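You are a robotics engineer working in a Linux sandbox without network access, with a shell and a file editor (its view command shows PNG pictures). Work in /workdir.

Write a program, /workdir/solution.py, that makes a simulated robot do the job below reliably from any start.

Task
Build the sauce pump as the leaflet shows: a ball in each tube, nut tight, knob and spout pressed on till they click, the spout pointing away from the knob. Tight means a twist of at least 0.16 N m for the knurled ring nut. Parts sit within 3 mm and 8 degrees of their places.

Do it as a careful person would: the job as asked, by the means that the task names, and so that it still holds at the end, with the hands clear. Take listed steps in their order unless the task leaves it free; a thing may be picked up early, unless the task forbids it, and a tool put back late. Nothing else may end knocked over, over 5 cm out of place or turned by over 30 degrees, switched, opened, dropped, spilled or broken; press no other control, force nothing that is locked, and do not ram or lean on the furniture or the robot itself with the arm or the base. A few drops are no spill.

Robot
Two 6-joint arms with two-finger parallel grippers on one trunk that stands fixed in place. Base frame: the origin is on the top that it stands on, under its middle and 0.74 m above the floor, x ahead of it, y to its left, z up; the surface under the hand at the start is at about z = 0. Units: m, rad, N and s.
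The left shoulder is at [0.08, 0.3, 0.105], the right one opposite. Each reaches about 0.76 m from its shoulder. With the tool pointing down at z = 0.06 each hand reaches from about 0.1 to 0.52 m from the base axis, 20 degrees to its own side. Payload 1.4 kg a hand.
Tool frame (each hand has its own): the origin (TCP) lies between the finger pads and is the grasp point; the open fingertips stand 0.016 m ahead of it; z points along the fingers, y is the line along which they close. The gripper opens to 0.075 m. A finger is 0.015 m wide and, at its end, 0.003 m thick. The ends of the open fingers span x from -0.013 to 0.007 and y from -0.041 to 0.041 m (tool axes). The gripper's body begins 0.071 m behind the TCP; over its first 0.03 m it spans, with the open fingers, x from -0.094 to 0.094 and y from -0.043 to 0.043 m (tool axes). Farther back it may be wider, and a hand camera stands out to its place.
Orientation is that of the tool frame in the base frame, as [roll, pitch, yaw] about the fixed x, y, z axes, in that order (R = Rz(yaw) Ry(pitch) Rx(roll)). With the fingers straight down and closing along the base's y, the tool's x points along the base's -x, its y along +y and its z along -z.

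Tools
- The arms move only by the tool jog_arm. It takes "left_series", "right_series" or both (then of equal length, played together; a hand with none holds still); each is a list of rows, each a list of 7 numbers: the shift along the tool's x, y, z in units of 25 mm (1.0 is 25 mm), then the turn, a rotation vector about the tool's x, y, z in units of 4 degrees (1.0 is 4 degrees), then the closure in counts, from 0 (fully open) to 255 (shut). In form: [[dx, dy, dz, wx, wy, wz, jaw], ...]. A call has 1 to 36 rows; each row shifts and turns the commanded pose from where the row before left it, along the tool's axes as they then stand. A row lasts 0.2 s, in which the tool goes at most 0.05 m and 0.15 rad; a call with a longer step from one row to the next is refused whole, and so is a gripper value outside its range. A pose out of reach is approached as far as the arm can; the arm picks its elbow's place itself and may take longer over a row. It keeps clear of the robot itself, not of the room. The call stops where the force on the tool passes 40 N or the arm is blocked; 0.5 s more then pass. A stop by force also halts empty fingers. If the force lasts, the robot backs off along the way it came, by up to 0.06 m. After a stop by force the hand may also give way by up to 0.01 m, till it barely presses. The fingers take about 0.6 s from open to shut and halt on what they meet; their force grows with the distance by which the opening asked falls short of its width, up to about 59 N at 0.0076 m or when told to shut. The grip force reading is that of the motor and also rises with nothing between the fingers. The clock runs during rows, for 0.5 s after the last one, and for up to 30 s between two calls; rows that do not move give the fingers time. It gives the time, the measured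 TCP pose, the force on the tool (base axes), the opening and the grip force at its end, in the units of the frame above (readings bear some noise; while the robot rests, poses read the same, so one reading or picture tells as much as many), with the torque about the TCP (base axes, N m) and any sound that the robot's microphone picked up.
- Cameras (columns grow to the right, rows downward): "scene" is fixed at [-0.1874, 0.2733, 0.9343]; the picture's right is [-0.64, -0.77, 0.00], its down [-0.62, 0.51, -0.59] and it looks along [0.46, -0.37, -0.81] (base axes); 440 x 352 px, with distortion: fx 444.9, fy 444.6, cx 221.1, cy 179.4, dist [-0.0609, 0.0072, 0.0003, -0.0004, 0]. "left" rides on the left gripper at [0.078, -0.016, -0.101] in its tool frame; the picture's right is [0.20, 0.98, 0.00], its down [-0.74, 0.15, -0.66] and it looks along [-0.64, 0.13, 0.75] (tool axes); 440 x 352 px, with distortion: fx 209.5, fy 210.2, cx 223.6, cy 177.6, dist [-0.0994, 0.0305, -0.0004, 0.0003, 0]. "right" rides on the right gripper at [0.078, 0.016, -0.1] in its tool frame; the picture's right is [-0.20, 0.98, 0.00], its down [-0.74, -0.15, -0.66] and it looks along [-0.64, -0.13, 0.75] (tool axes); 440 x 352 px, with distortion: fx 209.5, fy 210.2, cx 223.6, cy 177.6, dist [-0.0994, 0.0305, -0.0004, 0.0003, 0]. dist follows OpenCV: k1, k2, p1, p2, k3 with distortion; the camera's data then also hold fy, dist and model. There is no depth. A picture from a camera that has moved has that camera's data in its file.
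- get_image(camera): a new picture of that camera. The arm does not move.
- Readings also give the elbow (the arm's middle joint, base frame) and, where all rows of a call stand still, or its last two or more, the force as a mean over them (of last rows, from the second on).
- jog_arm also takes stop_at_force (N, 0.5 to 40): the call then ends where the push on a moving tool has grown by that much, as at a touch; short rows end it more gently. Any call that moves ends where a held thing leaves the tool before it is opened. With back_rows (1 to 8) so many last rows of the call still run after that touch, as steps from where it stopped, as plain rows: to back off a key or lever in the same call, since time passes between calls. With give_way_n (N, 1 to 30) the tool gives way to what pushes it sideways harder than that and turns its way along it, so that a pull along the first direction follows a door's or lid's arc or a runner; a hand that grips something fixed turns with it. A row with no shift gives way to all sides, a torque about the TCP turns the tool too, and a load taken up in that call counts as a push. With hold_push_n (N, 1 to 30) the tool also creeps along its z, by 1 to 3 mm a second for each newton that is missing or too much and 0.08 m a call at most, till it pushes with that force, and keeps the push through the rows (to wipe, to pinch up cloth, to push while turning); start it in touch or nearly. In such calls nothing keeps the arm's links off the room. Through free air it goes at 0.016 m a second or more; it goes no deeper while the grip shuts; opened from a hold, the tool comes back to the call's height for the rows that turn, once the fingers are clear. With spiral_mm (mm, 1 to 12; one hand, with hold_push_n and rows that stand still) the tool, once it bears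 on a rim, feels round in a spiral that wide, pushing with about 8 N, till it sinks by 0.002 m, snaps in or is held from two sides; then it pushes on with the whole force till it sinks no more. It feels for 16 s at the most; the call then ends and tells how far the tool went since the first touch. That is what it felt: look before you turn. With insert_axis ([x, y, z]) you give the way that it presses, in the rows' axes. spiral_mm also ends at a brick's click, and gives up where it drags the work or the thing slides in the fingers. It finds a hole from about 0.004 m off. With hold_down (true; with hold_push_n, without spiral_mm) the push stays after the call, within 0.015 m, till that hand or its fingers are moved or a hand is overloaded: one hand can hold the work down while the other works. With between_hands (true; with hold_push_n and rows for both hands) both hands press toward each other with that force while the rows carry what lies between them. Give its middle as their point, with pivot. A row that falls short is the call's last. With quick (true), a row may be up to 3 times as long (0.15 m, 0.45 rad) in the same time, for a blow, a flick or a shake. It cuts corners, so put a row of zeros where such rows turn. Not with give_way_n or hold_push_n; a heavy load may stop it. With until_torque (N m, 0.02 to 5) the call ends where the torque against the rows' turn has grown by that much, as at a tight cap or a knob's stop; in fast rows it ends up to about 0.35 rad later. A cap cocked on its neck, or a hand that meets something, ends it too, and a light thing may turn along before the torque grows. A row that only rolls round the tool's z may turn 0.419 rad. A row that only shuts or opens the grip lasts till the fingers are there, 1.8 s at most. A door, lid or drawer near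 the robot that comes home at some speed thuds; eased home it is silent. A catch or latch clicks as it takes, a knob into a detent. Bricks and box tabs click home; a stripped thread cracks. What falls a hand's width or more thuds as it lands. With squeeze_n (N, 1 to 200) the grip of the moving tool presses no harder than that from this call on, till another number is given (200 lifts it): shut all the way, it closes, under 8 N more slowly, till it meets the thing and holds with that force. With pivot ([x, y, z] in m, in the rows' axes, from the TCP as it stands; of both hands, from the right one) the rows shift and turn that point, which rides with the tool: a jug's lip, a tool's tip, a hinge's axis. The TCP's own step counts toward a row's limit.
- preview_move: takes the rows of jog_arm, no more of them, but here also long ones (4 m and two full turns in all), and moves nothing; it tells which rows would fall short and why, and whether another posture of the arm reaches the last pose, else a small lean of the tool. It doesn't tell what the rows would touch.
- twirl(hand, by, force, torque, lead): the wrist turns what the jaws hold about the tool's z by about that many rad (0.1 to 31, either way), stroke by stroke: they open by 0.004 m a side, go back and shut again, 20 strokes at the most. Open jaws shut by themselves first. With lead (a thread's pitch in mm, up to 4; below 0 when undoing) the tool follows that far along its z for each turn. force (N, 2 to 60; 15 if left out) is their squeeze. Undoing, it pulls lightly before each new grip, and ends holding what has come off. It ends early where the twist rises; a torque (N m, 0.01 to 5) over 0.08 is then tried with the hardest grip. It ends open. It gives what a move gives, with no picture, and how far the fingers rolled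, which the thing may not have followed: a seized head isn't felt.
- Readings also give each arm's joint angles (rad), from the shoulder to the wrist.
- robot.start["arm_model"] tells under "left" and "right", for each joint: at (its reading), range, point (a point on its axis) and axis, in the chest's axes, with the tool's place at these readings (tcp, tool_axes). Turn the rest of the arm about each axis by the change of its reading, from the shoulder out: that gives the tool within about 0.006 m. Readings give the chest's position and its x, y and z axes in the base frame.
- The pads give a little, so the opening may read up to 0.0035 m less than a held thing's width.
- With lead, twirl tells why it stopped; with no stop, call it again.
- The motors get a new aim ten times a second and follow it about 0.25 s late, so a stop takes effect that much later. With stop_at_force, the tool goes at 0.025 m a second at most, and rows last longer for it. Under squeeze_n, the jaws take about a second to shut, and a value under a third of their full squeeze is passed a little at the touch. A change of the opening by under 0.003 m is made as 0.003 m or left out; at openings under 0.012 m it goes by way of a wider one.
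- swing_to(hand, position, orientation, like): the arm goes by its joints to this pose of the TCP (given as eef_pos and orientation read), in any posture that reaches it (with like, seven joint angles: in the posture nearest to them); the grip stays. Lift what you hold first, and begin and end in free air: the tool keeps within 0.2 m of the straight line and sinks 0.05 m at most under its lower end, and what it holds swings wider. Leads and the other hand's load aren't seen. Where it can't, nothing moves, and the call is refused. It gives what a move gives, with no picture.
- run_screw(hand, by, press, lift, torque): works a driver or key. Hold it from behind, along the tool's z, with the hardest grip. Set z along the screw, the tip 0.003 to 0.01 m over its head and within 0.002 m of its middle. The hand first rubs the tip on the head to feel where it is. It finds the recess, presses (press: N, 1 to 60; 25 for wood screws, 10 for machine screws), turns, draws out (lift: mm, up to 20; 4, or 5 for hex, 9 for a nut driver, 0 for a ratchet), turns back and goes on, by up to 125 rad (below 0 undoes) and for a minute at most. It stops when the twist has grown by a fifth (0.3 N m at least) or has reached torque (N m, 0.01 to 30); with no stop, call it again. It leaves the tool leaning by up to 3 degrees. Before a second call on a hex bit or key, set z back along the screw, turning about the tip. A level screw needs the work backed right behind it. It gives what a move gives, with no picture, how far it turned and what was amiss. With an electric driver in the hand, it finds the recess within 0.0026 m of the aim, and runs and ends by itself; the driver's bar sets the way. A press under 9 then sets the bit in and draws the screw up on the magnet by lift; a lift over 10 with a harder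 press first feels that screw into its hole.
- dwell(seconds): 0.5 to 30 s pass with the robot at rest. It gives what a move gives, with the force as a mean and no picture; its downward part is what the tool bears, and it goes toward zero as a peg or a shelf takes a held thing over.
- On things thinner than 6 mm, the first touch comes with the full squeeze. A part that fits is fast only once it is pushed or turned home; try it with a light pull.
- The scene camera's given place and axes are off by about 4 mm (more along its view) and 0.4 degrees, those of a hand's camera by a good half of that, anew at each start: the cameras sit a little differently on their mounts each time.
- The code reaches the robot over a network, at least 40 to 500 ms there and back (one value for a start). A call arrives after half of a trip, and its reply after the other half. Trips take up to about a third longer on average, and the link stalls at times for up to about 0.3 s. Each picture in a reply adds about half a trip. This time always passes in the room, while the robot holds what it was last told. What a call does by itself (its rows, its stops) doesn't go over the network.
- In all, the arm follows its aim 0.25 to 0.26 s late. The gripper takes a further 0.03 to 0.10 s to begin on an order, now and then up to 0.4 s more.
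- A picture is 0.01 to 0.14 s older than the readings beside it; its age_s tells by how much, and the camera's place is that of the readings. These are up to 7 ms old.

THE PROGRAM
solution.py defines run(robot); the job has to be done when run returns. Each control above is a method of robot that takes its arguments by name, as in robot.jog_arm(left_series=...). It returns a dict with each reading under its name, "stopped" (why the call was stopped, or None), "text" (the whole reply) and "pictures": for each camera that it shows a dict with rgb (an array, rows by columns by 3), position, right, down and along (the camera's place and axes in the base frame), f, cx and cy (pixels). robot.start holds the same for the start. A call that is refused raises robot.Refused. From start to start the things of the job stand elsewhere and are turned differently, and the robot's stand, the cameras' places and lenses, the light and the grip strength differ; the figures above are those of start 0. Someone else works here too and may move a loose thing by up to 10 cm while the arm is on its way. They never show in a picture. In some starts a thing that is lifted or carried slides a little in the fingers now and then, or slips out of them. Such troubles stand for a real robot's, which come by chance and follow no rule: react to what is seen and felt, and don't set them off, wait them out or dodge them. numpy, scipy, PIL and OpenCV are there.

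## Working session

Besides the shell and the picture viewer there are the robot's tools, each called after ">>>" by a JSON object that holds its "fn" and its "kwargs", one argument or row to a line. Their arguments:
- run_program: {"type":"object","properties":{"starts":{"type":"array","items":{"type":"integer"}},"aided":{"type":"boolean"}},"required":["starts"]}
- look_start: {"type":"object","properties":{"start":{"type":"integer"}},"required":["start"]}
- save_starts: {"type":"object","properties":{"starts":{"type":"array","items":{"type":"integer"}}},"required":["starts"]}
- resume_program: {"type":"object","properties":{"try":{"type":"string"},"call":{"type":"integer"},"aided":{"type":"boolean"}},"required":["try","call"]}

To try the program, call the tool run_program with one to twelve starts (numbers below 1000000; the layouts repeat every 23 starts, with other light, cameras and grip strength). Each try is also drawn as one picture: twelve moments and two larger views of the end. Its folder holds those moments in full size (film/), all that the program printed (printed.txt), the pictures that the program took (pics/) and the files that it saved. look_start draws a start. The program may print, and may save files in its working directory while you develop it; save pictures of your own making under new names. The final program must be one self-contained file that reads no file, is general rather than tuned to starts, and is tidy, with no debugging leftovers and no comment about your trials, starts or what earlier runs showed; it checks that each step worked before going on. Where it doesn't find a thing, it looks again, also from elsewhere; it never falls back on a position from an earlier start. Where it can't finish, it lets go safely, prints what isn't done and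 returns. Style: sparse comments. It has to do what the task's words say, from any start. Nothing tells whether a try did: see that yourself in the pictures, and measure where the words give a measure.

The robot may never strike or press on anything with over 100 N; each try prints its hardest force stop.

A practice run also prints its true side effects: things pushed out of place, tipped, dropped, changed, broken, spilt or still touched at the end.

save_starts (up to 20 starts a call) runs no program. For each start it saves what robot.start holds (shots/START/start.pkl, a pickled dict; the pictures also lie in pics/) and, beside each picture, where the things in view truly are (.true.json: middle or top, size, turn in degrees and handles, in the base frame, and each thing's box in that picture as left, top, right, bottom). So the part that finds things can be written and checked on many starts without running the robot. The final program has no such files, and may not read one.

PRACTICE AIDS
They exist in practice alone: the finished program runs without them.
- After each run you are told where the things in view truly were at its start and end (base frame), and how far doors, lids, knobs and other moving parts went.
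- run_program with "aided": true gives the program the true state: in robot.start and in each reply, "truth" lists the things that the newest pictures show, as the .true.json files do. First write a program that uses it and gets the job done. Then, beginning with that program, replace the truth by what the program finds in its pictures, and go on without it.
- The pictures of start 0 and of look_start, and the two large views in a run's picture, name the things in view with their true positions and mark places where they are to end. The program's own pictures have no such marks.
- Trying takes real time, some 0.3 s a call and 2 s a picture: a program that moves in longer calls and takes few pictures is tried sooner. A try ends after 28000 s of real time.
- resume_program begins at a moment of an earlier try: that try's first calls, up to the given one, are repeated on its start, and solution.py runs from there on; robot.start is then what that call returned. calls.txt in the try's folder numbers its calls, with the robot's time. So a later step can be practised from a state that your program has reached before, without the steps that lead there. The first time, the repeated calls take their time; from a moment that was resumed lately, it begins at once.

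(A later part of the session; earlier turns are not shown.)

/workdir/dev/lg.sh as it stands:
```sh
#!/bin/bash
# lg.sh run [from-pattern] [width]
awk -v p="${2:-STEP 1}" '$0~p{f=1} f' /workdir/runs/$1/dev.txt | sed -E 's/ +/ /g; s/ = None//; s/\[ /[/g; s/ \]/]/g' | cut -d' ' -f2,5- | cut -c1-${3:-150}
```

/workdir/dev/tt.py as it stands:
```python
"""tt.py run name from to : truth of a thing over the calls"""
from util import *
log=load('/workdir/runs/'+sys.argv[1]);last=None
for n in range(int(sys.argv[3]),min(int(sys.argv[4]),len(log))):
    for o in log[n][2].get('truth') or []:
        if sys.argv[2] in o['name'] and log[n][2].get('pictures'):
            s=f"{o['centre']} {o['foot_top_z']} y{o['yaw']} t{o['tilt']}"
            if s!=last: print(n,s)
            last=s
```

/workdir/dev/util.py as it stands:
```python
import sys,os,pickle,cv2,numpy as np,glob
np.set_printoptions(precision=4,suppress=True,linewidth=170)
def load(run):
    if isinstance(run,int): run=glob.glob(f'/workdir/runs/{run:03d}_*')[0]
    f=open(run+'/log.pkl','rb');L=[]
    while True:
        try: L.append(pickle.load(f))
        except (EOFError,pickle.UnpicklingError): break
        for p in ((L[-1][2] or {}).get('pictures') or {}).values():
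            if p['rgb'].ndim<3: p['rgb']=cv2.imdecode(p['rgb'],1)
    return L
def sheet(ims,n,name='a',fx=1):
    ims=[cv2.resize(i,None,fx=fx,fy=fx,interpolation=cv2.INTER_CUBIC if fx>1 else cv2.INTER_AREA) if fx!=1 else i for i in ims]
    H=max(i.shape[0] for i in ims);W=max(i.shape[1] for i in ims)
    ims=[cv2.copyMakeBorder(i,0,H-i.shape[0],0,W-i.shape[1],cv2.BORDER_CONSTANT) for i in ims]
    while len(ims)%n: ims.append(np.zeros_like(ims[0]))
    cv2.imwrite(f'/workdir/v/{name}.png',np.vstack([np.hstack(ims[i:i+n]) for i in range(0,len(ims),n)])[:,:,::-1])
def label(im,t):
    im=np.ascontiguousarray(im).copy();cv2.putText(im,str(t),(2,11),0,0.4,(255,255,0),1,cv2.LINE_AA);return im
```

```bash
cd /workdir; dev/lg.sh 041_start338 "STEP 9" 170 | head -130
```

```text
595 ==== STEP 9 first collar
597 plan collar seat 6 = (right T[-0.7 5.6 15.1]l128y97 . 0.046 seat 2) T[-0.7 5.6 15.1]l128y97
597 > pick right collar T[-0.7 5.6 15.1]l128y97 . 0.046
600 REFIT collar 0.27>0.76 [0.7 -1.2 0.6 4.3 -7.4 -0.4]
600 look right collar = True boar+57 P0
600 !! pick there is no room to grip the collar
600 TROUBLE there is no room to grip the collar
601 plan collar seat 6 = (right T[-0.5 4.3 4.3]l75y-83 . 0.046 spare 93) T[-0.5 4.3 4.3]l75y-83
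601 > pick right collar T[-0.5 4.3 4.3]l75y-83 . 0.046
603 REFIT collar 0.36>0.54 [-0.3 0.2 -0.9 -3.9 6.7 0.9]
603 look right collar = True boar+74 coll+36/0.4mm P0
606 reach T[373.8 -602.6 38.8]l165y30 0.002 miss [0.6 -0.4 -0.1] bias [2. -2. -9. 5. 3. 1.]
607 look right collar = True boar+66 coll+41/0.5mm P0
611 TEXT stopped in row 5 (right hand): the force on the tool passed its limit at 40 N (the readings are from after the stop); the commanded pose is now the measured one 
611 !! reach the right arm stopped in row 5 (right hand): the force on the tool passed its limit at 40 N (the readings are from after the stop); the commanded pose is now
611 TROUBLE the right arm stopped in row 5 (right hand): the force on the tool passed its limit at 40 N (the readings are from after the stop); the commanded pose is now 
613 plan collar seat 6 = (right T[-0.8 6.1 15.5]l128y97 . 0.046 seat 2) T[-0.8 6.1 15.5]l128y97
613 > pick right collar T[-0.8 6.1 15.5]l128y97 . 0.046
615 REFIT collar 0.49>0.75 [1.1 0.2 0.7 4.4 -7.5 -0.7]
615 look right collar = True boar+54 coll+49/0.5mm P0
615 !! pick there is no room to grip the collar
615 TROUBLE there is no room to grip the collar
616 plan collar seat 6 = (right T[-0.7 5.2 2.2]l60y-83 . 0.046 spare 83) T[-0.7 5.2 2.2]l60y-83
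616 > pick right collar T[-0.7 5.2 2.2]l60y-83 . 0.046
618 REFIT collar 0.33>0.51 [-1.1 -0.6 -2. -4.5 8.4 -1.1]
618 look right collar = True boar+72 coll+33/1.2mm P0
619 reach T[380.2 -599.8 36.5]l149y28 0.002 miss [1.2 1.3 0.5] bias [0. 0. 0. 0. 0. 0.]
620 look right collar = True boar+53 coll+43/0.5mm P0
624 reach T[380.1 -599.4 35.9]l148y29 0.002 miss [0.6 1.2 2.7] bias [-1. -1. -3. 1. 4. -6.]
625 look right collar = True boar+68 coll+47/0.4mm P0
627 reach T[379.9 -599.3 35.6]l147y30 0.002 miss [0.3 -0.7 -0.4] bias [2. -6. 9. -6. 3. -1.]
628 look right collar = True boar+67 coll+44/0.2mm P0
632 reach T[369.4 -605.1 17.1]l147y30 0.001 miss [-0.4 -0.2 -2.] bias [1. 2. 9. -11. -9. 4.]
633 look right collar = True boar+69 coll+52/0.6mm P0
637 reach T[369. -605.3 16.9]l147y29 0.001 miss [1.2 0.5 -1.6] bias [-3. 11. 6. -15. -12. -1.]
638 look right collar = True boar+70 coll+54/0.5mm P0
642 reach T[368.7 -605.3 16.7]l147y29 0.001 miss [-1.9 2.1 -1.8] bias [-0. 11. 24. -22. -14. 1.]
643 look right collar = True boar+67 coll+49/0.3mm P0
644 set_jaw 0 20 w 22.8
646 look right collar = True boar+72 coll+37/0.6mm P0 held T[3.8 -0.1 5.9]l60y86
646 plan collar seat 20 = (right T[-0.8 7. 0.3]l60y-83 . 0.000 spare 40) T[-0.8 7. 0.3]l60y-83
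646 > lower right spare 40
649 look right collar croc+33 P33 held T[3.8 -0.1 5.9]l60y86
653 reach T[309. -6.6 45.7]l147y-41 0.002 miss [0.5 0.7 0.5] bias [1. -2. -0. 1. -1. -1.]
654 look right collar croc+35 P35 held T[3.8 -0.1 5.9]l60y86
656 reach T[309. -6.6 45.7]l147y-41 0.002 miss [-0.9 -0.7 -1.5] bias [2. -7. -1. 1. -1. 2.]
657 look right collar P30 held T[3.8 -0.1 5.9]l60y86
659 reach T[309. -6.6 24.7]l147y-41 0.002 miss [-0.2 0.2 -1.6] bias [1. -9. -5. 6. -1. 4.]
660 look right collar croc+39 P39 held T[3.8 -0.1 5.9]l60y86
660 > sink right spare 40 0 0.003
660 height right spare 40 = 0.007
661 height right spare 40 = 0.005
661 sink right spare 40 0 0.003 = True
661 > sink right spare 40 0 0.006
661 height right spare 40 = 0.005
662 height right spare 40 = 0.005
662 sink right spare 40 0 0.006 = True
662 > release right 0.046
663 set_jaw 0.046 w 45.8
665 look right collar croc+30 lid+56 P40
665 TROUBLE the collar has moved
665 > look_over collar T[310.8 -5.7 12.7]l87y-131
667 REFIT collar 0.13>0.50 [-11.9 12.6 11.5 -19.5 -22.7 -1.3]
667 look right collar = True lid+44 body+55 coll-13/7.9mm P40
667 look_over collar T[310.8 -5.7 12.7]l87y-131 = True
667 plan collar seat 6 = (right T[0.1 -1. 5.8]l60y-82 . 0.046 spare 60) T[0.1 -1. 5.8]l60y-82
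667 > pick right collar T[0.1 -1. 5.8]l60y-82 . 0.046
669 look right collar croc+43 P43
669 !! pick the collar has moved
669 TROUBLE the collar has moved
670 > look_over collar T[298.8 6.8 24.3]l117y-128
672 look right collar leaf+94 lid+56 P49
672 > locate collar . (. 0.130)
672 best_guess collar . collar (. 0.130) = (0.402 0.493 T[291.9 13.3 5.5]l28y-32 0.150)
672 plan collar seat 6 = (right T[-5.8 3.1 18.1]l158y152 . 0.046 seat 0) T[-5.8 3.1 18.1]l158y152
672 > pick right collar T[-5.8 3.1 18.1]l158y152 . 0.046
674 look right collar = True croc+64 coll+64/8.1mm P64
674 !! pick there is no room to grip the collar
674 TROUBLE there is no room to grip the collar
675 plan collar seat 6 = (right T[3.8 -5.3 18.1]l158y-54 . 0.046 seat 13) T[3.8 -5.3 18.1]l158y-54
675 > pick right collar T[3.8 -5.3 18.1]l158y-54 . 0.046
677 REFIT collar 0.34>0.61 [-0.5 -0.3 -0. 12.9 -0.4 0.3]
677 look right collar = True croc+41 coll+34/2.3mm P41
678 reach T[294.4 -4.7 41.1]l162y-87 0.002 miss [0.6 1.2 0.6] bias [0. -0. -0. 0. -0. 0.]
679 look right collar = True coll+62/2.7mm P0
683 reach T[295.1 -4.6 38.7]l160y-87 0.002 miss [-0. 0.7 0.6] bias [-0. -2. -4. -2. -0. 0.]
684 look right collar = True coll+61/0.7mm P0
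688 reach T[294.5 3. 17.5]l159y-87 0.001 miss [-1.1 -3.1 -0.4] bias [4. 7. -9. -3. 0. 5.]
689 look right collar = True coll+57/1.5mm P0
690 set_jaw 0 20 w 22.7
692 look right collar = True coll+55/0.5mm P0 held T[1.4 -0.1 19.]l158y-56
692 plan collar seat 20 = (right T[3.3 -4.8 18.1]l158y-54 . 0.000 seat 13) T[3.3 -4.8 18.1]l158y-54
692 > lower right seat 13
694 look right collar = True leaf+91 boar+61 croc+31 knob+48 lid+57 plun+31 nut+34 coll+51/0.2mm P46 held T[1.5 -0.2 18.9]l158y-56
696 reach T[175.6 -170.3 227.7]l158y-133 0.001 miss [-0.6 0.1 -0.3] bias [7. -1. -5. 2. 5. 7.]
697 look right collar = True leaf+91 boar+64 croc+31 knob+52 lid+55 plun+38 nut+36 coll+56/0.1mm P45 held T[1.5 -0.2 19.]l158y-56
697 > sink right seat 13 0.049 0.003
697 height right seat 13 = 0.061
698 height right seat 13 = 0.052
698 sink right seat 13 0.049 0.003 = True
698 > sink right seat 13 0 0.006
698 height right seat 13 = 0.052
699 height right seat 13 = 0.038
700 height right seat 13 = 0.025
701 height right seat 13 = 0.013
702 height right seat 13 = 0.003
702 sink right seat 13 0 0.006 = True
702 > release right 0.036
703 set_jaw 0.036 w 35.7
705 look right collar = True leaf+90 boar+56 croc+31 knob+48 lid+49 nut+44 coll+41/0.5mm P42
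705 presence . collar . = 0.396
705 truth crock [0.18, -0.136] [0.0, 0.11] y-93 t0 | body [0.18, -0.136] [0.008, 0.138] y85 t0 | spring [0.176, -0.167] [0.04, 0.09] y156 t0 | plunger [0.177, -0.167] [0.
705 ==== STEP 10 second collar
707 plan collar seat 6 = (right T[-6.7 0. 18.6]l158y180 . 0.046 seat 22) T[-6.7 0. 18.6]l158y180
707 > pick right collar T[-6.7 0. 18.6]l158y180 . 0.046
709 look right collar = True boar+61 spou+32 coll+67/0.5mm P0
713 reach T[524.9 -346.2 37.7]l155y153 0.002 miss [-0.8 0.3 1.3] bias [0. 2. -3. -2. 3. 1.]
714 look right collar = True boar+48 spou+31 coll+51/0.3mm P0
718 reach T[533.5 -350.5 17.7]l155y153 0.001 miss [0.7 0.5 -0.7] bias [1. 1. 5. -9. -4. 0.]
719 look right collar = True boar+58 spou+34 coll+44/0.2mm P0
720 set_jaw 0 20 w 22.8
722 look right collar = True boar+57 spou+33 coll+50/1.0mm P0 held T[2.1 -0.1 20.3]l155y180
722 plan collar seat 20 = (right T[-6.5 0.1 19.3]l155y-180 . 0.000 seat 22) T[-6.5 0.1 19.3]l155y-180
722 > lower right seat 22
724 look right collar = True leaf+91 croc+40 knob+48 lid+51 plun+36 nut+47 coll+46 coll+51/0.6mm P45 held T[2.6 -0.2 19.9]l155y180
727 reach T[176.4 -170.8 228.8]l155y-124 0.001 miss [-0. -0.1 0.4] bias [-3. -5. 0. -1. -2. -4.]
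728 look right collar = True leaf+89 croc+44 knob+51 lid+54 plun+36 nut+47 coll+49 coll+57/0.5mm P48 held T[2.9 -0.3 19.6]l154y180
730 reach T[176.5 -170.3 228.6]l154y-124 0.001 miss [0.1 -0.1 -0.6] bias [7. -6. 3. 2. 2. 4.]
731 look right collar = True leaf+89 croc+39 knob+50 lid+50 nut+40 coll+46 coll+53/0.1mm P43 held T[3. -0.3 19.6]l154y180
735 reach T[176.5 -170.3 228.6]l154y-124 0.001 miss [-0.9 0.5 0.1] bias [3. -4. -3. 1. 3. 1.]
```

```bash
cd /workdir; dev/py tt.py 041_start338 collar 0 700 | head -30; K=collar,board dev/py pn.py 041_start338 600 603 607 618 633 646; grep -n -E "^ *(60[7-9]|61[01]) " runs/041_start338/calls.txt | cut -c1-200; grep "best_guess collar" runs/041_start338/dev.txt | head -4
```

```text
0 [0.538, -0.354, 0.007] [0.0, 0.013] y106.0 t0
5 [0.365, -0.608, 0.012] [0.0, 0.023] y-59.0 t90
5 [0.538, -0.354, 0.007] [0.0, 0.013] y106.0 t0
7 [0.365, -0.608, 0.012] [0.0, 0.023] y-59.0 t90
7 [0.538, -0.354, 0.007] [0.0, 0.013] y106.0 t0
11 [0.365, -0.608, 0.012] [0.0, 0.023] y-59.0 t90
11 [0.538, -0.354, 0.007] [0.0, 0.013] y106.0 t0
13 [0.365, -0.608, 0.012] [0.0, 0.023] y-59.0 t90
13 [0.538, -0.354, 0.007] [0.0, 0.013] y106.0 t0
15 [0.365, -0.608, 0.012] [0.0, 0.023] y-59.0 t90
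15 [0.538, -0.354, 0.007] [0.0, 0.013] y106.0 t0
17 [0.365, -0.608, 0.012] [0.0, 0.023] y-59.0 t90
17 [0.538, -0.354, 0.007] [0.0, 0.013] y106.0 t0
19 [0.365, -0.608, 0.012] [0.0, 0.023] y-59.0 t90
19 [0.538, -0.354, 0.007] [0.0, 0.013] y106.0 t0
21 [0.365, -0.608, 0.012] [0.0, 0.023] y-59.0 t90
21 [0.538, -0.354, 0.007] [0.0, 0.013] y106.0 t0
23 [0.365, -0.608, 0.012] [0.0, 0.023] y-59.0 t90
23 [0.538, -0.354, 0.007] [0.0, 0.013] y106.0 t0
25 [0.365, -0.608, 0.012] [0.0, 0.023] y-59.0 t90
25 [0.538, -0.354, 0.007] [0.0, 0.013] y106.0 t0
27 [0.365, -0.608, 0.012] [0.0, 0.023] y-59.0 t90
27 [0.538, -0.354, 0.007] [0.0, 0.013] y106.0 t0
29 [0.365, -0.608, 0.012] [0.0, 0.023] y-59.0 t90
29 [0.538, -0.354, 0.007] [0.0, 0.013] y106.0 t0
31 [0.365, -0.608, 0.012] [0.0, 0.023] y-59.0 t90
31 [0.538, -0.354, 0.007] [0.0, 0.013] y106.0 t0
43 [0.365, -0.608, 0.012] [0.0, 0.023] y-59.0 t90
43 [0.538, -0.354, 0.007] [0.0, 0.013] y106.0 t0
92 [0.365, -0.608, 0.012] [0.0, 0.023] y-59.0 t90
607:607 1458.6 s get_image
608:608 1461.8 s jog_arm
609:609 1464.5 s jog_arm
610:610 1467.2 s jog_arm
611:611 1469.1 s jog_arm
  40  100.6  42.2   best_guess collar . collar None = (0.362 0.537 T[ 372.  -602.5   13. ]l90y-60 0.100)
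  40  100.6  43.5   best_guess collar . collar None = (0.354 0.461 T[ 541.2 -349.8    2.7]l18y-27 0.150)
 672 1628.7 228.9   best_guess collar . collar (. 0.130) = (0.402 0.493 T[291.9  13.3   5.5]l28y-32 0.150)Exception ignored on flushing sys.stdout:
BrokenPipeError: [Errno 32] Broken pipe
```

View /tmp/cs.png

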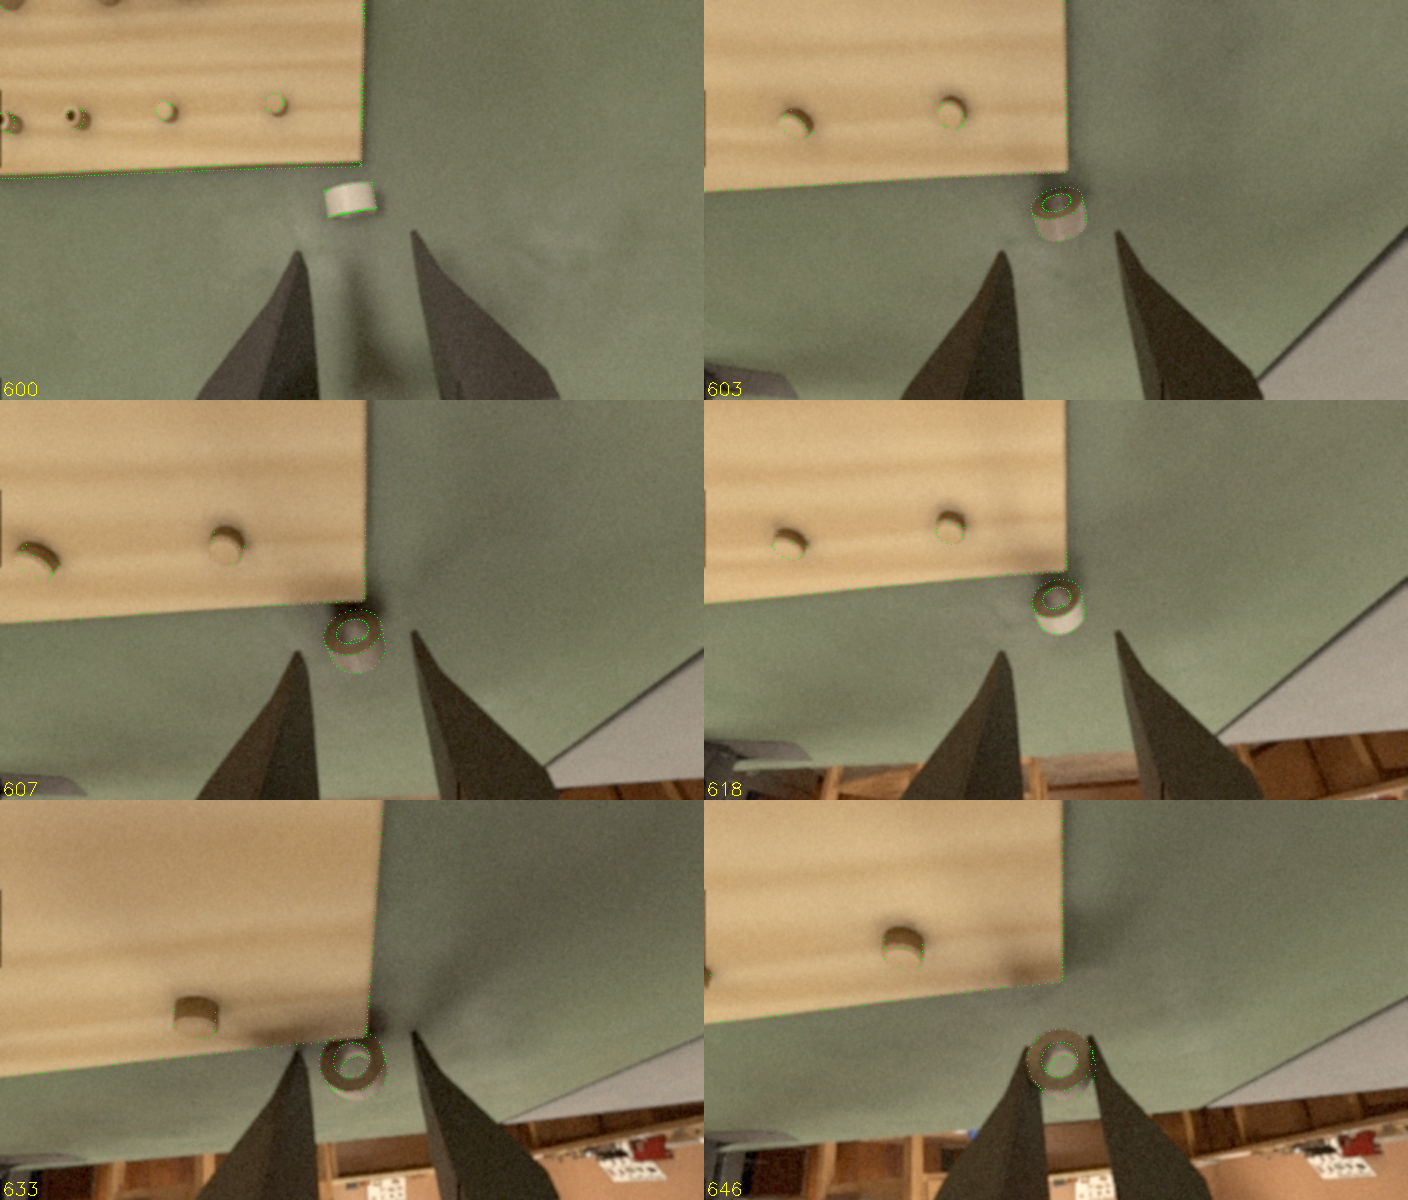

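```bash
cd /workdir; cat > dev/fc.py <<'E'
from util import *
log=load('/workdir/runs/'+sys.argv[1]);h=sys.argv[2]
for n in range(int(sys.argv[3]),int(sys.argv[4])):
    k,a,r=log[n]
    if h+'_eef_pos' in r: print(n,k,np.array(r[h+'_eef_pos']),'F',np.array(r[h+'_ft_force']),'T',np.array(r[h+'_wrist_torque']),'q',np.array(r[h+'_joint angles']),'rows',len(a.get(h+'_series',[])),r['stopped'])
E
dev/py fc.py 041_start338 right 603 614; dev/py fc.py 041_start338 right 626 646
```

```text
604 jog_arm [ 0.3667 -0.6131  0.0385] F [-3.8  2.6 -2.6] T [ 0.04 -0.05  0.02] q [-0.787  0.658  0.     1.272  1.232  1.841  1.833] rows 11 None
605 jog_arm [ 0.368  -0.6164  0.0374] F [-0.6  1.4 -1.6] T [-0.02 -0.01 -0.05] q [-0.789  0.663  0.     1.265  1.223  1.848  1.833] rows 9 None
606 jog_arm [ 0.3678 -0.6147  0.0406] F [-0.3  0.3 -0.6] T [-0.01  0.01 -0.03] q [-0.785  0.661  0.     1.258  1.241  1.85   1.84 ] rows 9 None
608 jog_arm [ 0.3629 -0.6171  0.0221] F [ 0.9 -0.9  0.1] T [0.04 0.04 0.03] q [-0.792  0.66   0.     1.335  1.157  1.861  1.822] rows 10 None
609 jog_arm [ 0.3605 -0.6197  0.0219] F [ 0.9 -1.2  1.9] T [0.03 0.05 0.  ] q [-0.803  0.658  0.     1.337  1.152  1.855  1.817] rows 9 None
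610 jog_arm [ 0.3613 -0.6207  0.0219] F [ 1.4 -2.9  2.2] T [0.05 0.1  0.01] q [-0.805  0.663  0.     1.33   1.154  1.855  1.82 ] rows 9 None
611 jog_arm [ 0.3629 -0.6228  0.0221] F [ 0.9 -0.6  2. ] T [0.03 0.06 0.  ] q [-0.805  0.674  0.     1.312  1.161  1.855  1.815] rows 9 stopped in row 5 (right hand): the force on the tool passed its limit at 40 N (the readings are from after the stop); the commanded pose is now the measured one
612 jog_arm [ 0.3693 -0.6146  0.0623] F [-3.4  5.  -3.7] T [-0.06  0.01 -0.06] q [-0.838  0.621  0.     1.241  1.255  1.712  1.782] rows 4 None
613 swing_to [ 0.3693 -0.6144  0.0622] F [ 0.4 -0.5  0.4] T [ 0.   -0.01 -0.05] q [-0.836  0.621  0.     1.241  1.255  1.714  1.784] rows 0 None
626 jog_arm [ 0.3737 -0.613   0.0394] F [-5.3  3.3 -2.1] T [-0.02 -0.06 -0.01] q [-0.667  0.82   0.     1.026  1.482  2.112  2.016] rows 9 None
627 jog_arm [ 0.3741 -0.6098  0.0381] F [-4.7  3.1 -2.4] T [-0.03 -0.1  -0.01] q [-0.663  0.812  0.     1.049  1.47   2.107  2.023] rows 9 None
629 jog_arm [ 0.3653 -0.6166  0.021 ] F [ 4.7 -2.5  1.4] T [0.05 0.07 0.  ] q [-0.682  0.799  0.     1.138  1.375  2.122  1.99 ] rows 10 None
630 jog_arm [ 0.3614 -0.6176  0.021 ] F [ 6.3 -3.6  1.7] T [ 0.04  0.07 -0.03] q [-0.689  0.792  0.     1.15   1.374  2.126  1.991] rows 9 None
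631 jog_arm [ 0.3605 -0.6176  0.0208] F [ 2.5 -2.2  1.3] T [0.04 0.08 0.05] q [-0.689  0.789  0.     1.159  1.367  2.129  1.988] rows 9 None
632 jog_arm [ 0.3639 -0.6161  0.0208] F [-0.9 -0.1  2.2] T [ 0.03  0.02 -0.04] q [-0.686  0.792  0.     1.148  1.372  2.117  1.997] rows 9 None
634 jog_arm [ 0.3641 -0.6165  0.0205] F [-3.7  3.5  1.7] T [ 0.04  0.06 -0.01] q [-0.686  0.799  0.     1.141  1.379  2.117  2.004] rows 9 None
635 jog_arm [ 0.3634 -0.6175  0.0208] F [ 5.8 -3.7  4.4] T [ 0.13  0.17 -0.01] q [-0.688  0.792  0.     1.152  1.368  2.122  2.   ] rows 9 None
636 jog_arm [ 0.3623 -0.6163  0.0203] F [-4.6  3.3  0.9] T [0.08 0.07 0.01] q [-0.686  0.791  0.     1.155  1.372  2.121  2.004] rows 9 None
637 jog_arm [ 0.3615 -0.6183  0.0206] F [ 0.7 -1.3  1. ] T [0.03 0.06 0.02] q [-0.693  0.792  0.     1.15   1.372  2.119  1.998] rows 9 None
639 jog_arm [ 0.3618 -0.6172  0.0201] F [-7.2  4.4  0.3] T [ 0.07 -0.03  0.05] q [-0.691  0.794  0.     1.15   1.374  2.117  1.998] rows 9 None
640 jog_arm [ 0.3631 -0.6179  0.0204] F [-8.6  5.7  0.9] T [-0.05  0.06  0.03] q [-0.689  0.798  0.     1.145  1.375  2.119  2.007] rows 9 None
641 jog_arm [ 0.3655 -0.6195  0.0204] F [ 3.6 -2.3  5.1] T [0.06 0.1  0.02] q [-0.689  0.812  0.     1.119  1.386  2.117  2.007] rows 9 None
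642 jog_arm [ 0.3651 -0.6189  0.0206] F [-0.1  0.4  3.9] T [ 0.13  0.02 -0.06] q [-0.686  0.794  0.     1.148  1.363  2.122  2.009] rows 9 None
644 jog_arm [ 0.3641 -0.6155  0.0197] F [ 2.8 -2.3  5.7] T [0.11 0.   0.  ] q [-0.686  0.798  0.     1.145  1.379  2.114  2.007] rows 2 None
645 jog_arm [ 0.3649 -0.6149  0.0428] F [ 2.1 -1.7  0.1] T [-0.04  0.01  0.03] q [-0.684  0.794  0.     1.059  1.471  2.114  2.011] rows 5 None
```

```bash
cd /workdir; dev/lg.sh 041_start315 "STEP 9" 150 | grep -v -E "height|sink|look left .* = True .*held" | head -150
```

```text
477 ==== STEP 9 first collar
479 plan collar seat 6 = (right T[4.9 4.9 18.9]l158y45 . 0.046 seat 7) T[4.9 4.9 18.9]l158y45
479 > pick right collar T[4.9 4.9 18.9]l158y45 . 0.046
481 look right collar = True leaf+97 boar+70 spou+30 coll+84/0.2mm P0
484 reach T[523.8 -354. 38.3]l157y177 0.002 miss [-0.2 1.2 -0.4] bias [-0. -4. -4. 0. 1. 1.]
485 look right collar = True boar+77 coll+83/1.0mm P0
488 reach T[532.5 -354.5 17.9]l157y177 0.001 miss [0.1 1.2 -0.1] bias [3. -2. 2. -0. 2. 0.]
489 look right collar = True spou-10 coll+71/0.9mm P0
489 !! pick the spout has moved
489 TROUBLE the spout has moved
490 > look_over spout T[512.2 -421.5 13.7]l91y-88
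492 REFIT spout 0.22>0.40 [1.5 -2.7 3.7 4.2 2.5 -0.7]
492 look right spout = True boar+79 coll+49 coll+49 P0
492 look_over spout T[512.2 -421.5 13.7]l91y-88 = True
492 plan collar seat 6 = (right T[7. -0. 19.1]l158y-0 . 0.046 seat 10) T[7. -0. 19.1]l158y-0
492 > pick right collar T[7. -0. 19.1]l158y-0 . 0.046
494 look right collar = True boar+57 coll+58 spou+45 coll+71/0.4mm P0
498 reach T[528.8 -343.3 38.5]l157y132 0.002 miss [-1.9 -0.1 -1.2] bias [1. 4. -10. 4. 4. 1.]
499 look right collar = True boar+57 coll+58 spou+46 coll+63/0.3mm P0
500 reach T[534.4 -349.5 18.3]l157y132 0.001 miss [-1.2 -0.2 -0.1] bias [1. 4. -10. 4. 4. 1.]
501 REFIT collar 0.41>0.52 [-0.1 -0.7 0. -0.1 0. -0.]
501 look right collar = True boar+64 coll+66 spou+52 coll+41/0.3mm P0
502 set_jaw 0 20 w 24.2
504 look right collar = True boar+63 coll+54 spou+47 coll+60/0.4mm P0 held T[0. 0. 20.]l158y0
504 plan collar seat 20 = (right T[7.6 0.1 18.5]l158y-0 . 0.000 seat 10) T[7.6 0.1 18.5]l158y-0
504 > lower right seat 10
506 look right collar = True leaf+93 croc+38 knob+49 lid+57 body+33 plun+50 nut+51 coll+51/0.2mm P52 held T[0.2 0.1 20.]l157y0
510 reach T[172.5 -174.2 226.8]l157y-125 0.001 miss [0.5 -0.3 0.3] bias [-4. -0. -5. 2. -3. -1.]
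511 look right collar = True leaf+94 croc+41 knob+54 lid+59 body+32 plun+57 nut+51 coll+50/0.2mm P53 held T[0.2 0.1 20.2]l157y0
513 reach T[172.4 -174.3 226.8]l157y-125 0.001 miss [0.1 0. 0.8] bias [1. -3. -2. 2. 3. 0.]
514 look right collar = True leaf+93 croc+39 knob+50 lid+56 body+32 plun+52 nut+53 coll+48/0.0mm P52 held T[0.2 0.1 20.2]l157y0
517 wiggle right T[172.5 -174.2 216.9]l157y-125 0.002 0 0 2
521 > release right 0.036
522 set_jaw 0.036 w 35.2
524 look right collar = True leaf+92 croc+35 knob+46 lid+54 body+41 plun+41 nut+56 coll+49/1.6mm P50
524 presence . collar . = 0.383
524 truth crock [0.18, -0.136] [0.0, 0.11] y-93 t0 | body [0.18, -0.137] [0.008, 0.138] y85 t0 | spring [0.177, -0.169] [0.04, 0.09] y-122 t0 | plunge
524 ==== STEP 10 second collar
526 plan collar seat 6 = (right T[1.5 -4.7 4.8]l82y108 . 0.046 spare 6) T[1.5 -4.7 4.8]l82y108
526 > pick right collar T[1.5 -4.7 4.8]l82y108 . 0.046
528 look right collar = True boar+65 coll+70/0.5mm P0
529 reach T[361.1 -611.3 39.3]l173y-150 0.002 miss [-1.3 -1.3 0.3] bias [0. 0. 0. 0. 0. 0.]
530 look right collar = True boar+63 coll+58/0.4mm P0
533 reach T[363.6 -610. 17.5]l173y-150 0.001 miss [-0.9 -0.3 -0.7] bias [-0. 1. 3. -6. -4. 0.]
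534 look right collar = True boar+61 coll+67/0.4mm P0
536 reach T[363.6 -610. 17.4]l173y-150 0.001 miss [0.5 0.4 -1.] bias [-1. 2. 4. -4. -3. -1.]
537 look right collar = True boar+60 coll+63/0.2mm P0
538 set_jaw 0 20 w 22.8
540 look right collar = True boar+60 spou+29 coll+68/0.4mm P0 held T[6.2 0.1 5.8]l82y-92
540 plan collar seat 20 = (right T[2.2 -6.2 5.4]l82y108 . 0.000 spare 149) T[2.2 -6.2 5.4]l82y108
540 > lower right spare 149
543 look right collar = True croc+56 coll+66/0.1mm P56 held T[6.3 0.2 5.8]l82y-92
544 reach T[204.5 27. 45.3]l173y-41 0.002 miss [0.7 1.1 1.1] bias [-0. 1. 2. -2. -2. -1.]
545 look right collar = True croc+59 coll+65/0.1mm P59 held T[6.3 0.2 5.8]l82y-92
547 reach T[204.6 27. 24.4]l173y-41 0.002 miss [0.4 0.2 1.1] bias [2. -0. -1. -2. 1. -1.]
548 look right collar = True croc+55 coll+59/0.1mm P55 held T[6.2 0.2 5.7]l82y-92
550 > release right 0.046
551 set_jaw 0.046 w 45.8
553 look right collar = True croc+58 coll+72/3.0mm P58
553 plan collar seat 8 = (right T[2.9 8.7 12.]l128y71 . 0.046 seat 4) T[2.9 8.7 12.]l128y71
553 > pick right collar T[2.9 8.7 12.]l128y71 . 0.046
555 REFIT collar 0.44>0.75 [-3.5 -0.3 -1.7 5.6 6.6 -0.8]
555 look right collar = True croc+64 coll+44/1.4mm P64
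555 !! pick there is no room to grip the collar
555 TROUBLE there is no room to grip the collar
556 plan collar seat 6 = (left T[2.7 8.1 1.8]l68y-109 . 0.046 spare 118) T[2.7 8.1 1.8]l68y-109
556 > pick left collar T[2.7 8.1 1.8]l68y-109 . 0.046
559 REFIT collar 0.45>0.77 [2.3 -1.9 -2.7 -6. -7. 0.4]
559 look left collar = True croc+53 lid+55 coll+45/4.5mm P54
560 reach T[195.6 35.6 40.3]l158y139 0.002 miss [0.6 -1.4 1.] bias [0. 0. 0. 0. 0. 0.]
561 look left collar = True croc+77 coll+50/0.6mm P77
562 reach T[201.9 30.1 20.2]l158y140 0.001 miss [0.4 0.3 -0.2] bias [0. 0. 0. 0. 0. 0.]
563 look left collar = True croc+80 coll+56/0.4mm P80
564 set_jaw 0 20 w 22.7
566 plan collar seat 20 = (left T[2.6 7.8 0.9]l67y-109 . 0.000 spare 74) T[2.6 7.8 0.9]l67y-109
566 > lower left spare 74
571 reach T[260.7 261.4 47.1]l157y76 0.002 miss [0. 0.3 -0.4] bias [2. -5. -0. -1. 0. -1.]
573 reach T[260.7 261.6 26.1]l157y76 0.002 miss [0.4 0.6 -0.6] bias [2. -5. -0. -1. 0. -1.]
576 > release left 0.046
577 set_jaw 0.046 w 45.7
579 look left collar = True croc+56 coll+62/2.6mm P56
579 plan collar seat 8 = (left T[3.1 -9. 10.7]l120y-71 . 0.046 seat 6) T[3.1 -9. 10.7]l120y-71
579 > pick left collar T[3.1 -9. 10.7]l120y-71 . 0.046
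581 look left collar = True coll+85/1.5mm P0
582 reach T[262.8 273.1 39.6]l148y-105 0.002 miss [0.3 0.3 0.5] bias [0. -1. -0. -0. 0. -0.]
583 look left collar = True coll+75/0.5mm P0
584 reach T[260. 261.9 21.2]l148y-105 0.001 miss [0.9 0.1 0.7] bias [0. -1. -0. -0. 0. -0.]
585 REFIT collar 0.70>0.82 [0.9 -0.3 4. 1.8 -0.5 -0.1]
585 look left collar = True coll+70/0.9mm P0
587 reach T[260.9 261.3 25.7]l150y-105 0.001 miss [0.9 0.5 -0.6] bias [3. -2. -2. -2. -1. 2.]
588 REFIT collar 0.62>0.79 [0.7 -0.8 4.5 1.8 -0.5 -0.8]
588 look left collar = True coll+62/0.8mm P0
590 reach T[261.9 260. 31.]l152y-106 0.001 miss [0.2 0.9 0.3] bias [1. -1. -1. 0. 1. 1.]
591 REFIT collar 0.52>0.72 [1. -1.2 5.4 1.9 -0.5 0.2]
591 look left collar = True coll+52/0.8mm P0
592 set_jaw 0 20 w 22.7
594 plan collar seat 20 = (left T[0.8 -2.4 11.9]l122y-71 . 0.000 seat 6) T[0.8 -2.4 11.9]l122y-71
594 > lower left seat 6
601 reach T[177.6 -164.3 220.3]l122y105 0.001 miss [-0.2 0.3 -0.9] bias [-3. -4. -1. 1. -1. -2.]
606 reach T[177.6 -164.3 220.3]l122y105 0.001 miss [1.3 0.4 0.2] bias [-2. 1. -5. 0. -1. -1.]
607 REFIT collar 0.37>0.62 [2.1 0. -0.1 -0.1 0.9 0.2]
611 reach T[177.8 -165.3 222.1]l121y105 0.001 miss [-1. -0.4 -3.5] bias [-2. -2. -9. 3. -1. -3.]
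614 wiggle left T[178.6 -168.3 216.1]l121y106 0.002 0 0 2
618 wiggle left T[178.5 -168.3 179.4]l121y106 0.002 0 0 2
618 > release left 0.036
619 TEXT None ['heard: thud']
619 set_jaw 0.036 w 35.8
621 look left collar = True leaf+95 boar+57 lid+55 body+42 plun+63 nut+60 coll+74 spou+30 coll+31/1.2mm P54
621 REFIT collar 0.31>0.82 [-0.3 -0.2 -12.4 -1.6 0. 0.]
621 presence . collar . = -0.193
621 > look_over collar T[177.8 -166.7 157.4]l0y175
623 look left collar = True leaf+96 boar+65 croc+33 knob+58 lid+71 body+61 plun+63 nut+58 coll+84 spou+32 coll+30/0.7mm P59
623 look_over collar T[177.8 -166.7 157.4]l0y175 = True
623 REFIT collar 0.30>0.81 [-0.5 0.2 -11. -1.7 -1.5 0.]
623 presence . collar . = -0.186
623 TROUBLE the collar is not in its place
625 > look_over collar T[177.9 -166.8 157.4]l0y175
627 REFIT collar 0.28>0.53 [-1.9 3.8 -0.2 -0.1 -0.1 0.]
627 look left collar = True leaf+97 boar+67 croc+41 knob+64 lid+68 body+54 plun+67 nut+70 coll+80 spou+38 P65
627 look_over collar T[177.9 -166.8 157.4]l0y175 = True
627 plan collar seat 6 = (right T[3.3 5.7 18.1]l158y60 . 0.046 seat 6) T[3.3 5.7 18.1]l158y60
627 > pick right collar T[3.3 5.7 18.1]l158y60 . 0.046
630 look right collar = False leaf+92 croc+36 knob+46 lid+54 body+40 plun+45 nut+54 coll+47 coll-3/0.1mm P51
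630 !! pick the collar has moved
630 TROUBLE the collar has moved
632 > look_over collar T[175.9 -162.8 157.2]l0y175
634 look right collar = False leaf+94 boar+68 croc+33 knob+56 lid+62 body+53 plun+51 nut+56 coll+53 coll-12/0.1mm P57
634 look_over collar T[175.9 -162.8 157.2]l0y175 = False
634 > locate collar . (. 0.130)
634 best_guess collar . collar (. 0.130) = (0.000 0.000 None 0.000)
636 look right None leaf+89 knob+42 lid+52 nut+43 coll+19 P46
636 best_guess collar . collar (. 0.130) = (0.000 0.000 None 0.000)
639 look left None boar+63 croc+39 knob+47 lid+57 plun+63 nut+47 coll+17 spou+36 P52
639 best_guess collar . collar (. 0.130) = (0.000 0.000 None 0.000)
641 look left None boar+67 croc+44 knob+50 lid+58 body+55 spou+31 P52
641 best_guess collar . collar (. 0.130) = (0.000 0.000 None 0.000)
643 look left None leaf+88 boar+70 croc+41 lid+71 body+57 plun+46 nut+56 coll+5 coll-5 spou+47 P62
643 best_guess collar . collar (. 0.169) = (0.000 0.000 None 0.000)
645 look left None boar+69 croc+52 knob+53 lid+62 body+37 nut+48 spou+36 P57
645 best_guess collar . collar (. 0.220) = (0.000 0.000 None 0.000)
647 look left None leaf+86 boar+60 croc+36 lid+56 nut+48 P47
647 best_guess collar . collar (. 0.286) = (0.115 0.414 T[116.6 -406.4 7.]l30y-52 0.150)
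647 > look_over collar T[116.6 -406.4 7.]l30y-52
650 look right collar boar+65 spou+39 P0
650 best_guess collar . collar (. 0.371) = (0.421 0.734 T[114.6 -410.2 -1.4]l0y-119 0.000)
650 plan collar seat 6 = (right T[-2.9 4.9 18.8]l165y-60 . 0.038 spare 30) T[-2.9 4.9 18.8]l165y-60
650 > pick right collar T[-2.9 4.9 18.8]l165y-60 . 0.038
652 look right collar = True coll+80/0.8mm P0
653 reach T[125.5 -410.5 40.]l165y-179 0.002 miss [1.1 -0.6 1.2] bias [0. -0. -0. -0. 0. -0.]
654 look right collar = True coll+80/0.3mm P0
```

```bash
cd /workdir; dev/py tt.py 041_start315 collar 576 622 | grep -v "0.153"; K=collar dev/py pn.py 041_start315 583 585 588 591 594 607; python3 -c "
import json
for t in json.load(open('/workdir/shots/16/pics/000_scene.true.json')):
    print(t) if isinstance(t,dict) else print(t)" | cut -c1-300
```

```text
579 [0.258, 0.256, 0.012] [0.0, 0.023] y-15.0 t90
581 [0.258, 0.256, 0.012] [0.0, 0.023] y-15.0 t90
583 [0.258, 0.256, 0.012] [0.0, 0.023] y-15.0 t90
585 [0.258, 0.256, 0.012] [0.0, 0.023] y-15.0 t90
588 [0.258, 0.256, 0.012] [0.0, 0.023] y-15.0 t90
591 [0.258, 0.256, 0.012] [0.0, 0.023] y-15.0 t90
594 [0.261, 0.255, 0.041] [0.03, 0.053] y-16.0 t90
597 [0.177, -0.182, 0.22] [0.212, 0.228] y-166.0 t172
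602 [0.183, -0.181, 0.214] [0.206, 0.223] y-165.0 t171
607 [0.18, -0.182, 0.213] [0.205, 0.221] y-165.0 t171
612 [0.183, -0.182, 0.219] [0.211, 0.227] y-165.0 t172
time_s
things
```

View /tmp/cs.png

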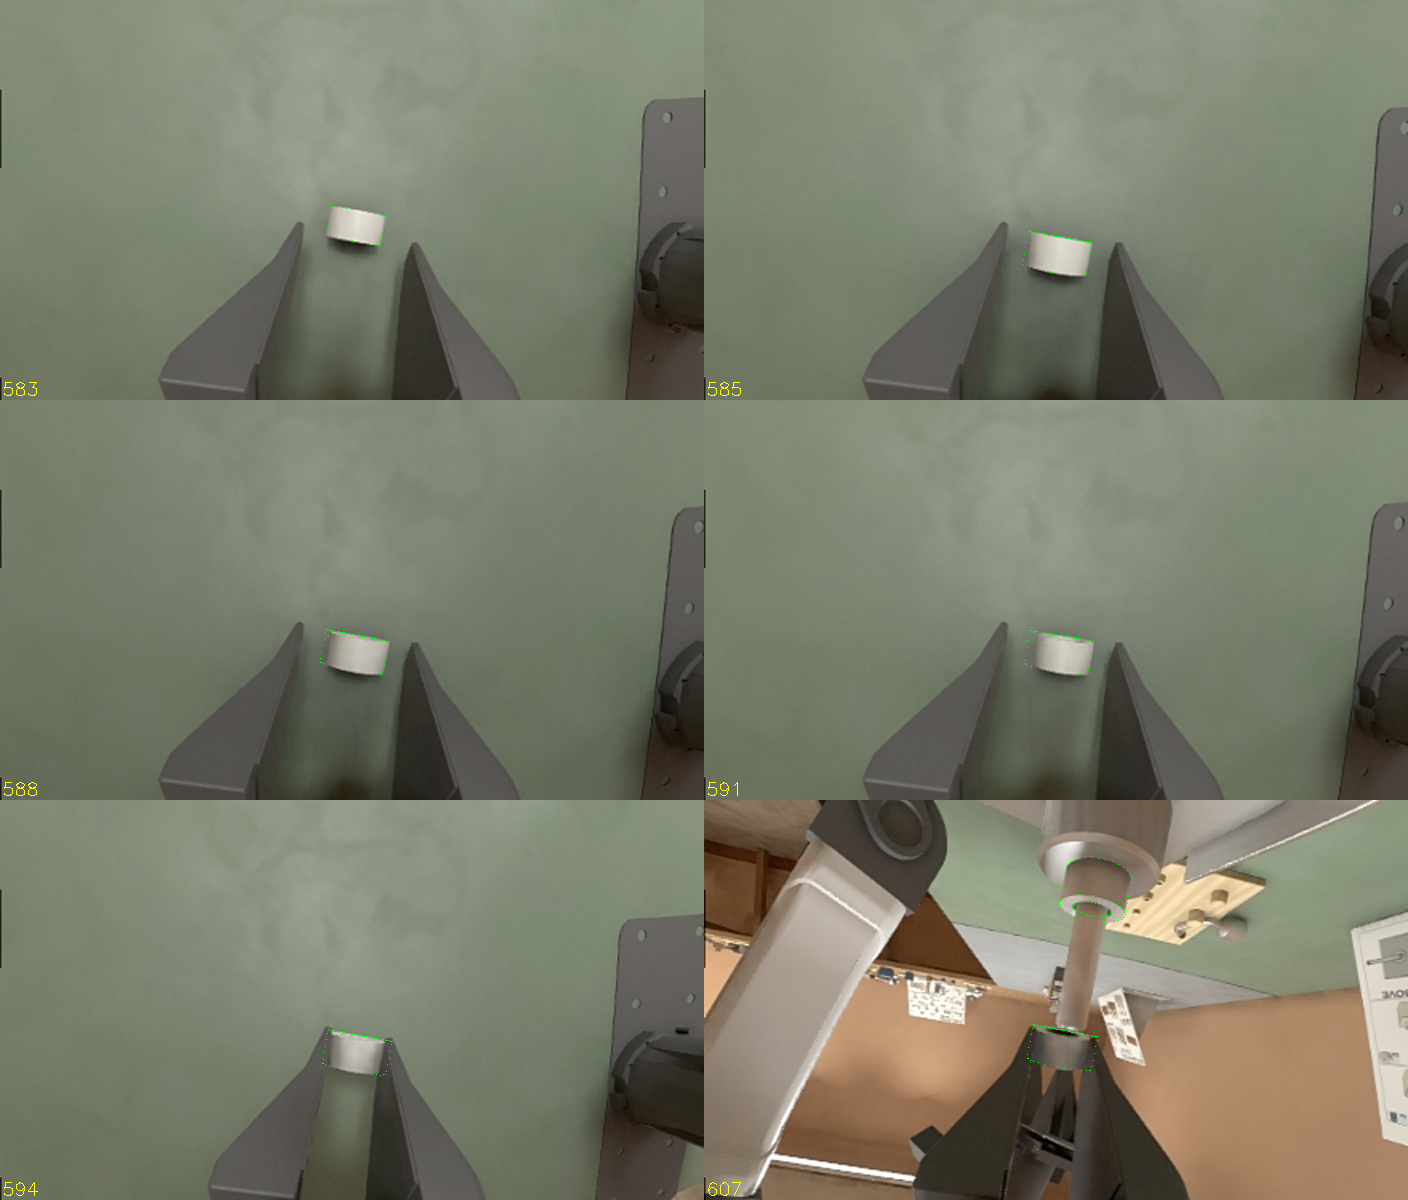

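```bash
cd /workdir; for d in runs/02[4-9]_* runs/03[0-5]_* runs/041_*; do [ -f $d/dev.txt ] && awk -v d=$(basename $d) '/==== STEP/{s=$6" "$7" "$8} /TROUBLE.*(left the tool|slipped)/{print d, s, $1}' $d/dev.txt; done; ls -d runs/02[4-9]_* runs/03[0-5]_* runs/041_* | wc -l
```

```text
025_start17 6 lid  255
026_start49 13 spout on 505
026_start62 6 lid  215
030_start108 1 body in 178
034_start218 7 nut on 259
034_start220 13 spout on 654
041_start315 13 spout on 782
041_start335 6 lid  251
92
```

```bash
cd /workdir; dev/lg.sh 041_start343 "STEP 7" 150 | grep -B6 -A4 TROUBLE | cut -c1-150 | head -60; echo; dev/lg.sh 041_start324 "STEP 5" 150 | grep -B5 -A3 "TROUBLE.*reach" | head -40; echo;  dev/lg.sh 041_start304 "STEP 8" 150 | grep -B8 -A4 "TROUBLE" | head -30
```

```text
437 plan nut seat 6 = (right T[3.2 3.2 18.7]l158y45 . 0.068 seat 9) T[3.2 3.2 18.7]l158y45
437 > pick right nut T[3.2 3.2 18.7]l158y45 . 0.068
439 look right nut = True croc+68 nut+50/0.5mm P68
443 reach T[121.5 -19.6 38.5]l158y-91 0.002 miss [1.8 1. -0.6] bias [4. 1. -7. 3. 2. 1.]
444 look right nut = True croc+74 nut+48/0.7mm P74
445 !! reach the right arm fell short
445 TROUBLE the right arm fell short
447 plan nut seat 6 = (right T[2.3 3.9 18.7]l158y60 . 0.068 seat 8) T[2.3 3.9 18.7]l158y60
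447 > pick right nut T[2.3 3.9 18.7]l158y60 . 0.068
449 look right nut = True nut+56/0.3mm P0
450 reach T[124.8 -19.2 38.4]l158y-76 0.002 miss [0.6 0.4 -0.7] bias [0. 0. 0. 0. 0. 0.]
--
655 truth crock [0.276, -0.091] [0.0, 0.11] y-136 t0 | body [0.275, -0.092] [0.008, 0.138] y42 t0 | ball [0.252, -0.113] [0.02, 0.041] y127 t105 | spr
655 ==== STEP 9 first collar
657 plan collar seat 6 = (right T[-4.6 -4.6 18.1]l158y-135 . 0.046 seat 21) T[-4.6 -4.6 18.1]l158y-135
657 > pick right collar T[-4.6 -4.6 18.1]l158y-135 . 0.046
659 look right collar = True boar+53 coll-10 spou+46 coll+65/0.6mm P0
659 !! pick the collar has moved
659 TROUBLE the collar has moved
660 > look_over collar T[405.1 -456.9 8.3]l44y-86
662 REFIT collar 0.30>0.51 [-1.5 0.1 -0.7 3.9 1.8 3.8]
662 look right collar = True boar+72 coll+74 spou+61 P0
662 look_over collar T[405.1 -456.9 8.3]l44y-86 = True
--
721 look right collar = True boar+54 spou+48 coll+43/1.7mm P0 held T[-3.1 0. 22.1]l149y-102
721 plan collar seat 20 = (right T[2.3 8.4 20.6]l149y-104 . 0.000 seat 10) T[2.3 8.4 20.6]l149y-104
721 > lower right seat 10
723 look right collar boar+73 knob+69 lid+89 body+65 nut+63 P77 held T[-3.1 0. 22.1]l149y-102
723 REFIT collar 0.30>0.66 [1. -0. 8.2 0.1 17.2 0.1]
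723 !! reach the right arm does not reach
723 TROUBLE the right arm does not reach
726 look right collar = True leaf+93 boar+61 knob+54 spou+27 coll+58/0.3mm P0 held T[-2.2 0. 30.7]l167y-104
726 plan collar seat 20 = (right T[1.3 4.7 30.4]l167y-104 . 0.000 spare 126) T[1.3 4.7 30.4]l167y-104
726 > lower right spare 126
728 look right collar = True boar+60 coll+69/0.8mm P0 held T[-1.7 0.1 30.1]l167y-104

240 > locate lid . (. 0.130)
240 best_guess lid . lid (. 0.130) = (0.341 0.690 T[775.1 216.8 0.6]l0y109 0)
240 > draw_near lid
242 look left lid = True lid+55/3.2mm P0
242 !! draw_near the left arm does not reach
242 TROUBLE the left arm does not reach
243 > draw_near lid
245 look left lid = True lid+46/1.4mm P0
249 look left P0
--
265 look left lid = True croc+75 P75
266 reach T[639.9 201.7 21.9]l145y-66 0.001 miss [0.3 -0.9 -0.3] bias [1. 3. 5. -1. 4. 0.]
267 REFIT lid 0.13>0.66 [8.9 -11.2 0. -0. -0. 5.1]
267 look left lid = True croc+71 lid-13/1.3mm P71
267 !! reach the left arm does not reach
267 TROUBLE the left arm does not reach
268 > draw_near lid
270 look left lid = True lid+59/1.3mm P0
274 look left nut+43 P0

563 look right spout = True spou+44/0.6mm P0
566 reach T[408.2 -600.3 26.6]l135y-179 0.001 miss [-0.8 0.2 -0.9] bias [1. 1. -1. -2. -1. -2.]
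567 REFIT spout 0.12>0.42 [-4.1 -3.8 -1. -8. -7.8 -3.5]
567 look right spout = True boar+52 spou-12/0.1mm P0
571 reach T[404. -602.5 22.2]l127y-173 0.001 miss [-3.4 1.9 -5.9] bias [-0. 13. 9. 36. 16. -7.]
572 REFIT spout 0.38>0.55 [1. 0.1 0.1 -3. -1. -0.6]
572 look right spout = True boar+62 spou+38/0.2mm P0
573 !! reach the right hand meets something
573 TROUBLE the right hand meets something
574 plan spout seat 6 = (right T[3.1 10.2 25.4]l120y-107 . 0.050 seat 8) T[3.1 10.2 25.4]l120y-107
574 > pick right spout T[3.1 10.2 25.4]l120y-107 . 0.050
576 look right spout = True leaf+79 boar+45 spou+41/0.6mm P0
578 reach T[386.4 -610.9 40.8]l132y169 0.002 miss [0.5 -0.3 0.9] bias [1. 2. -7. 9. 1. -2.]
```

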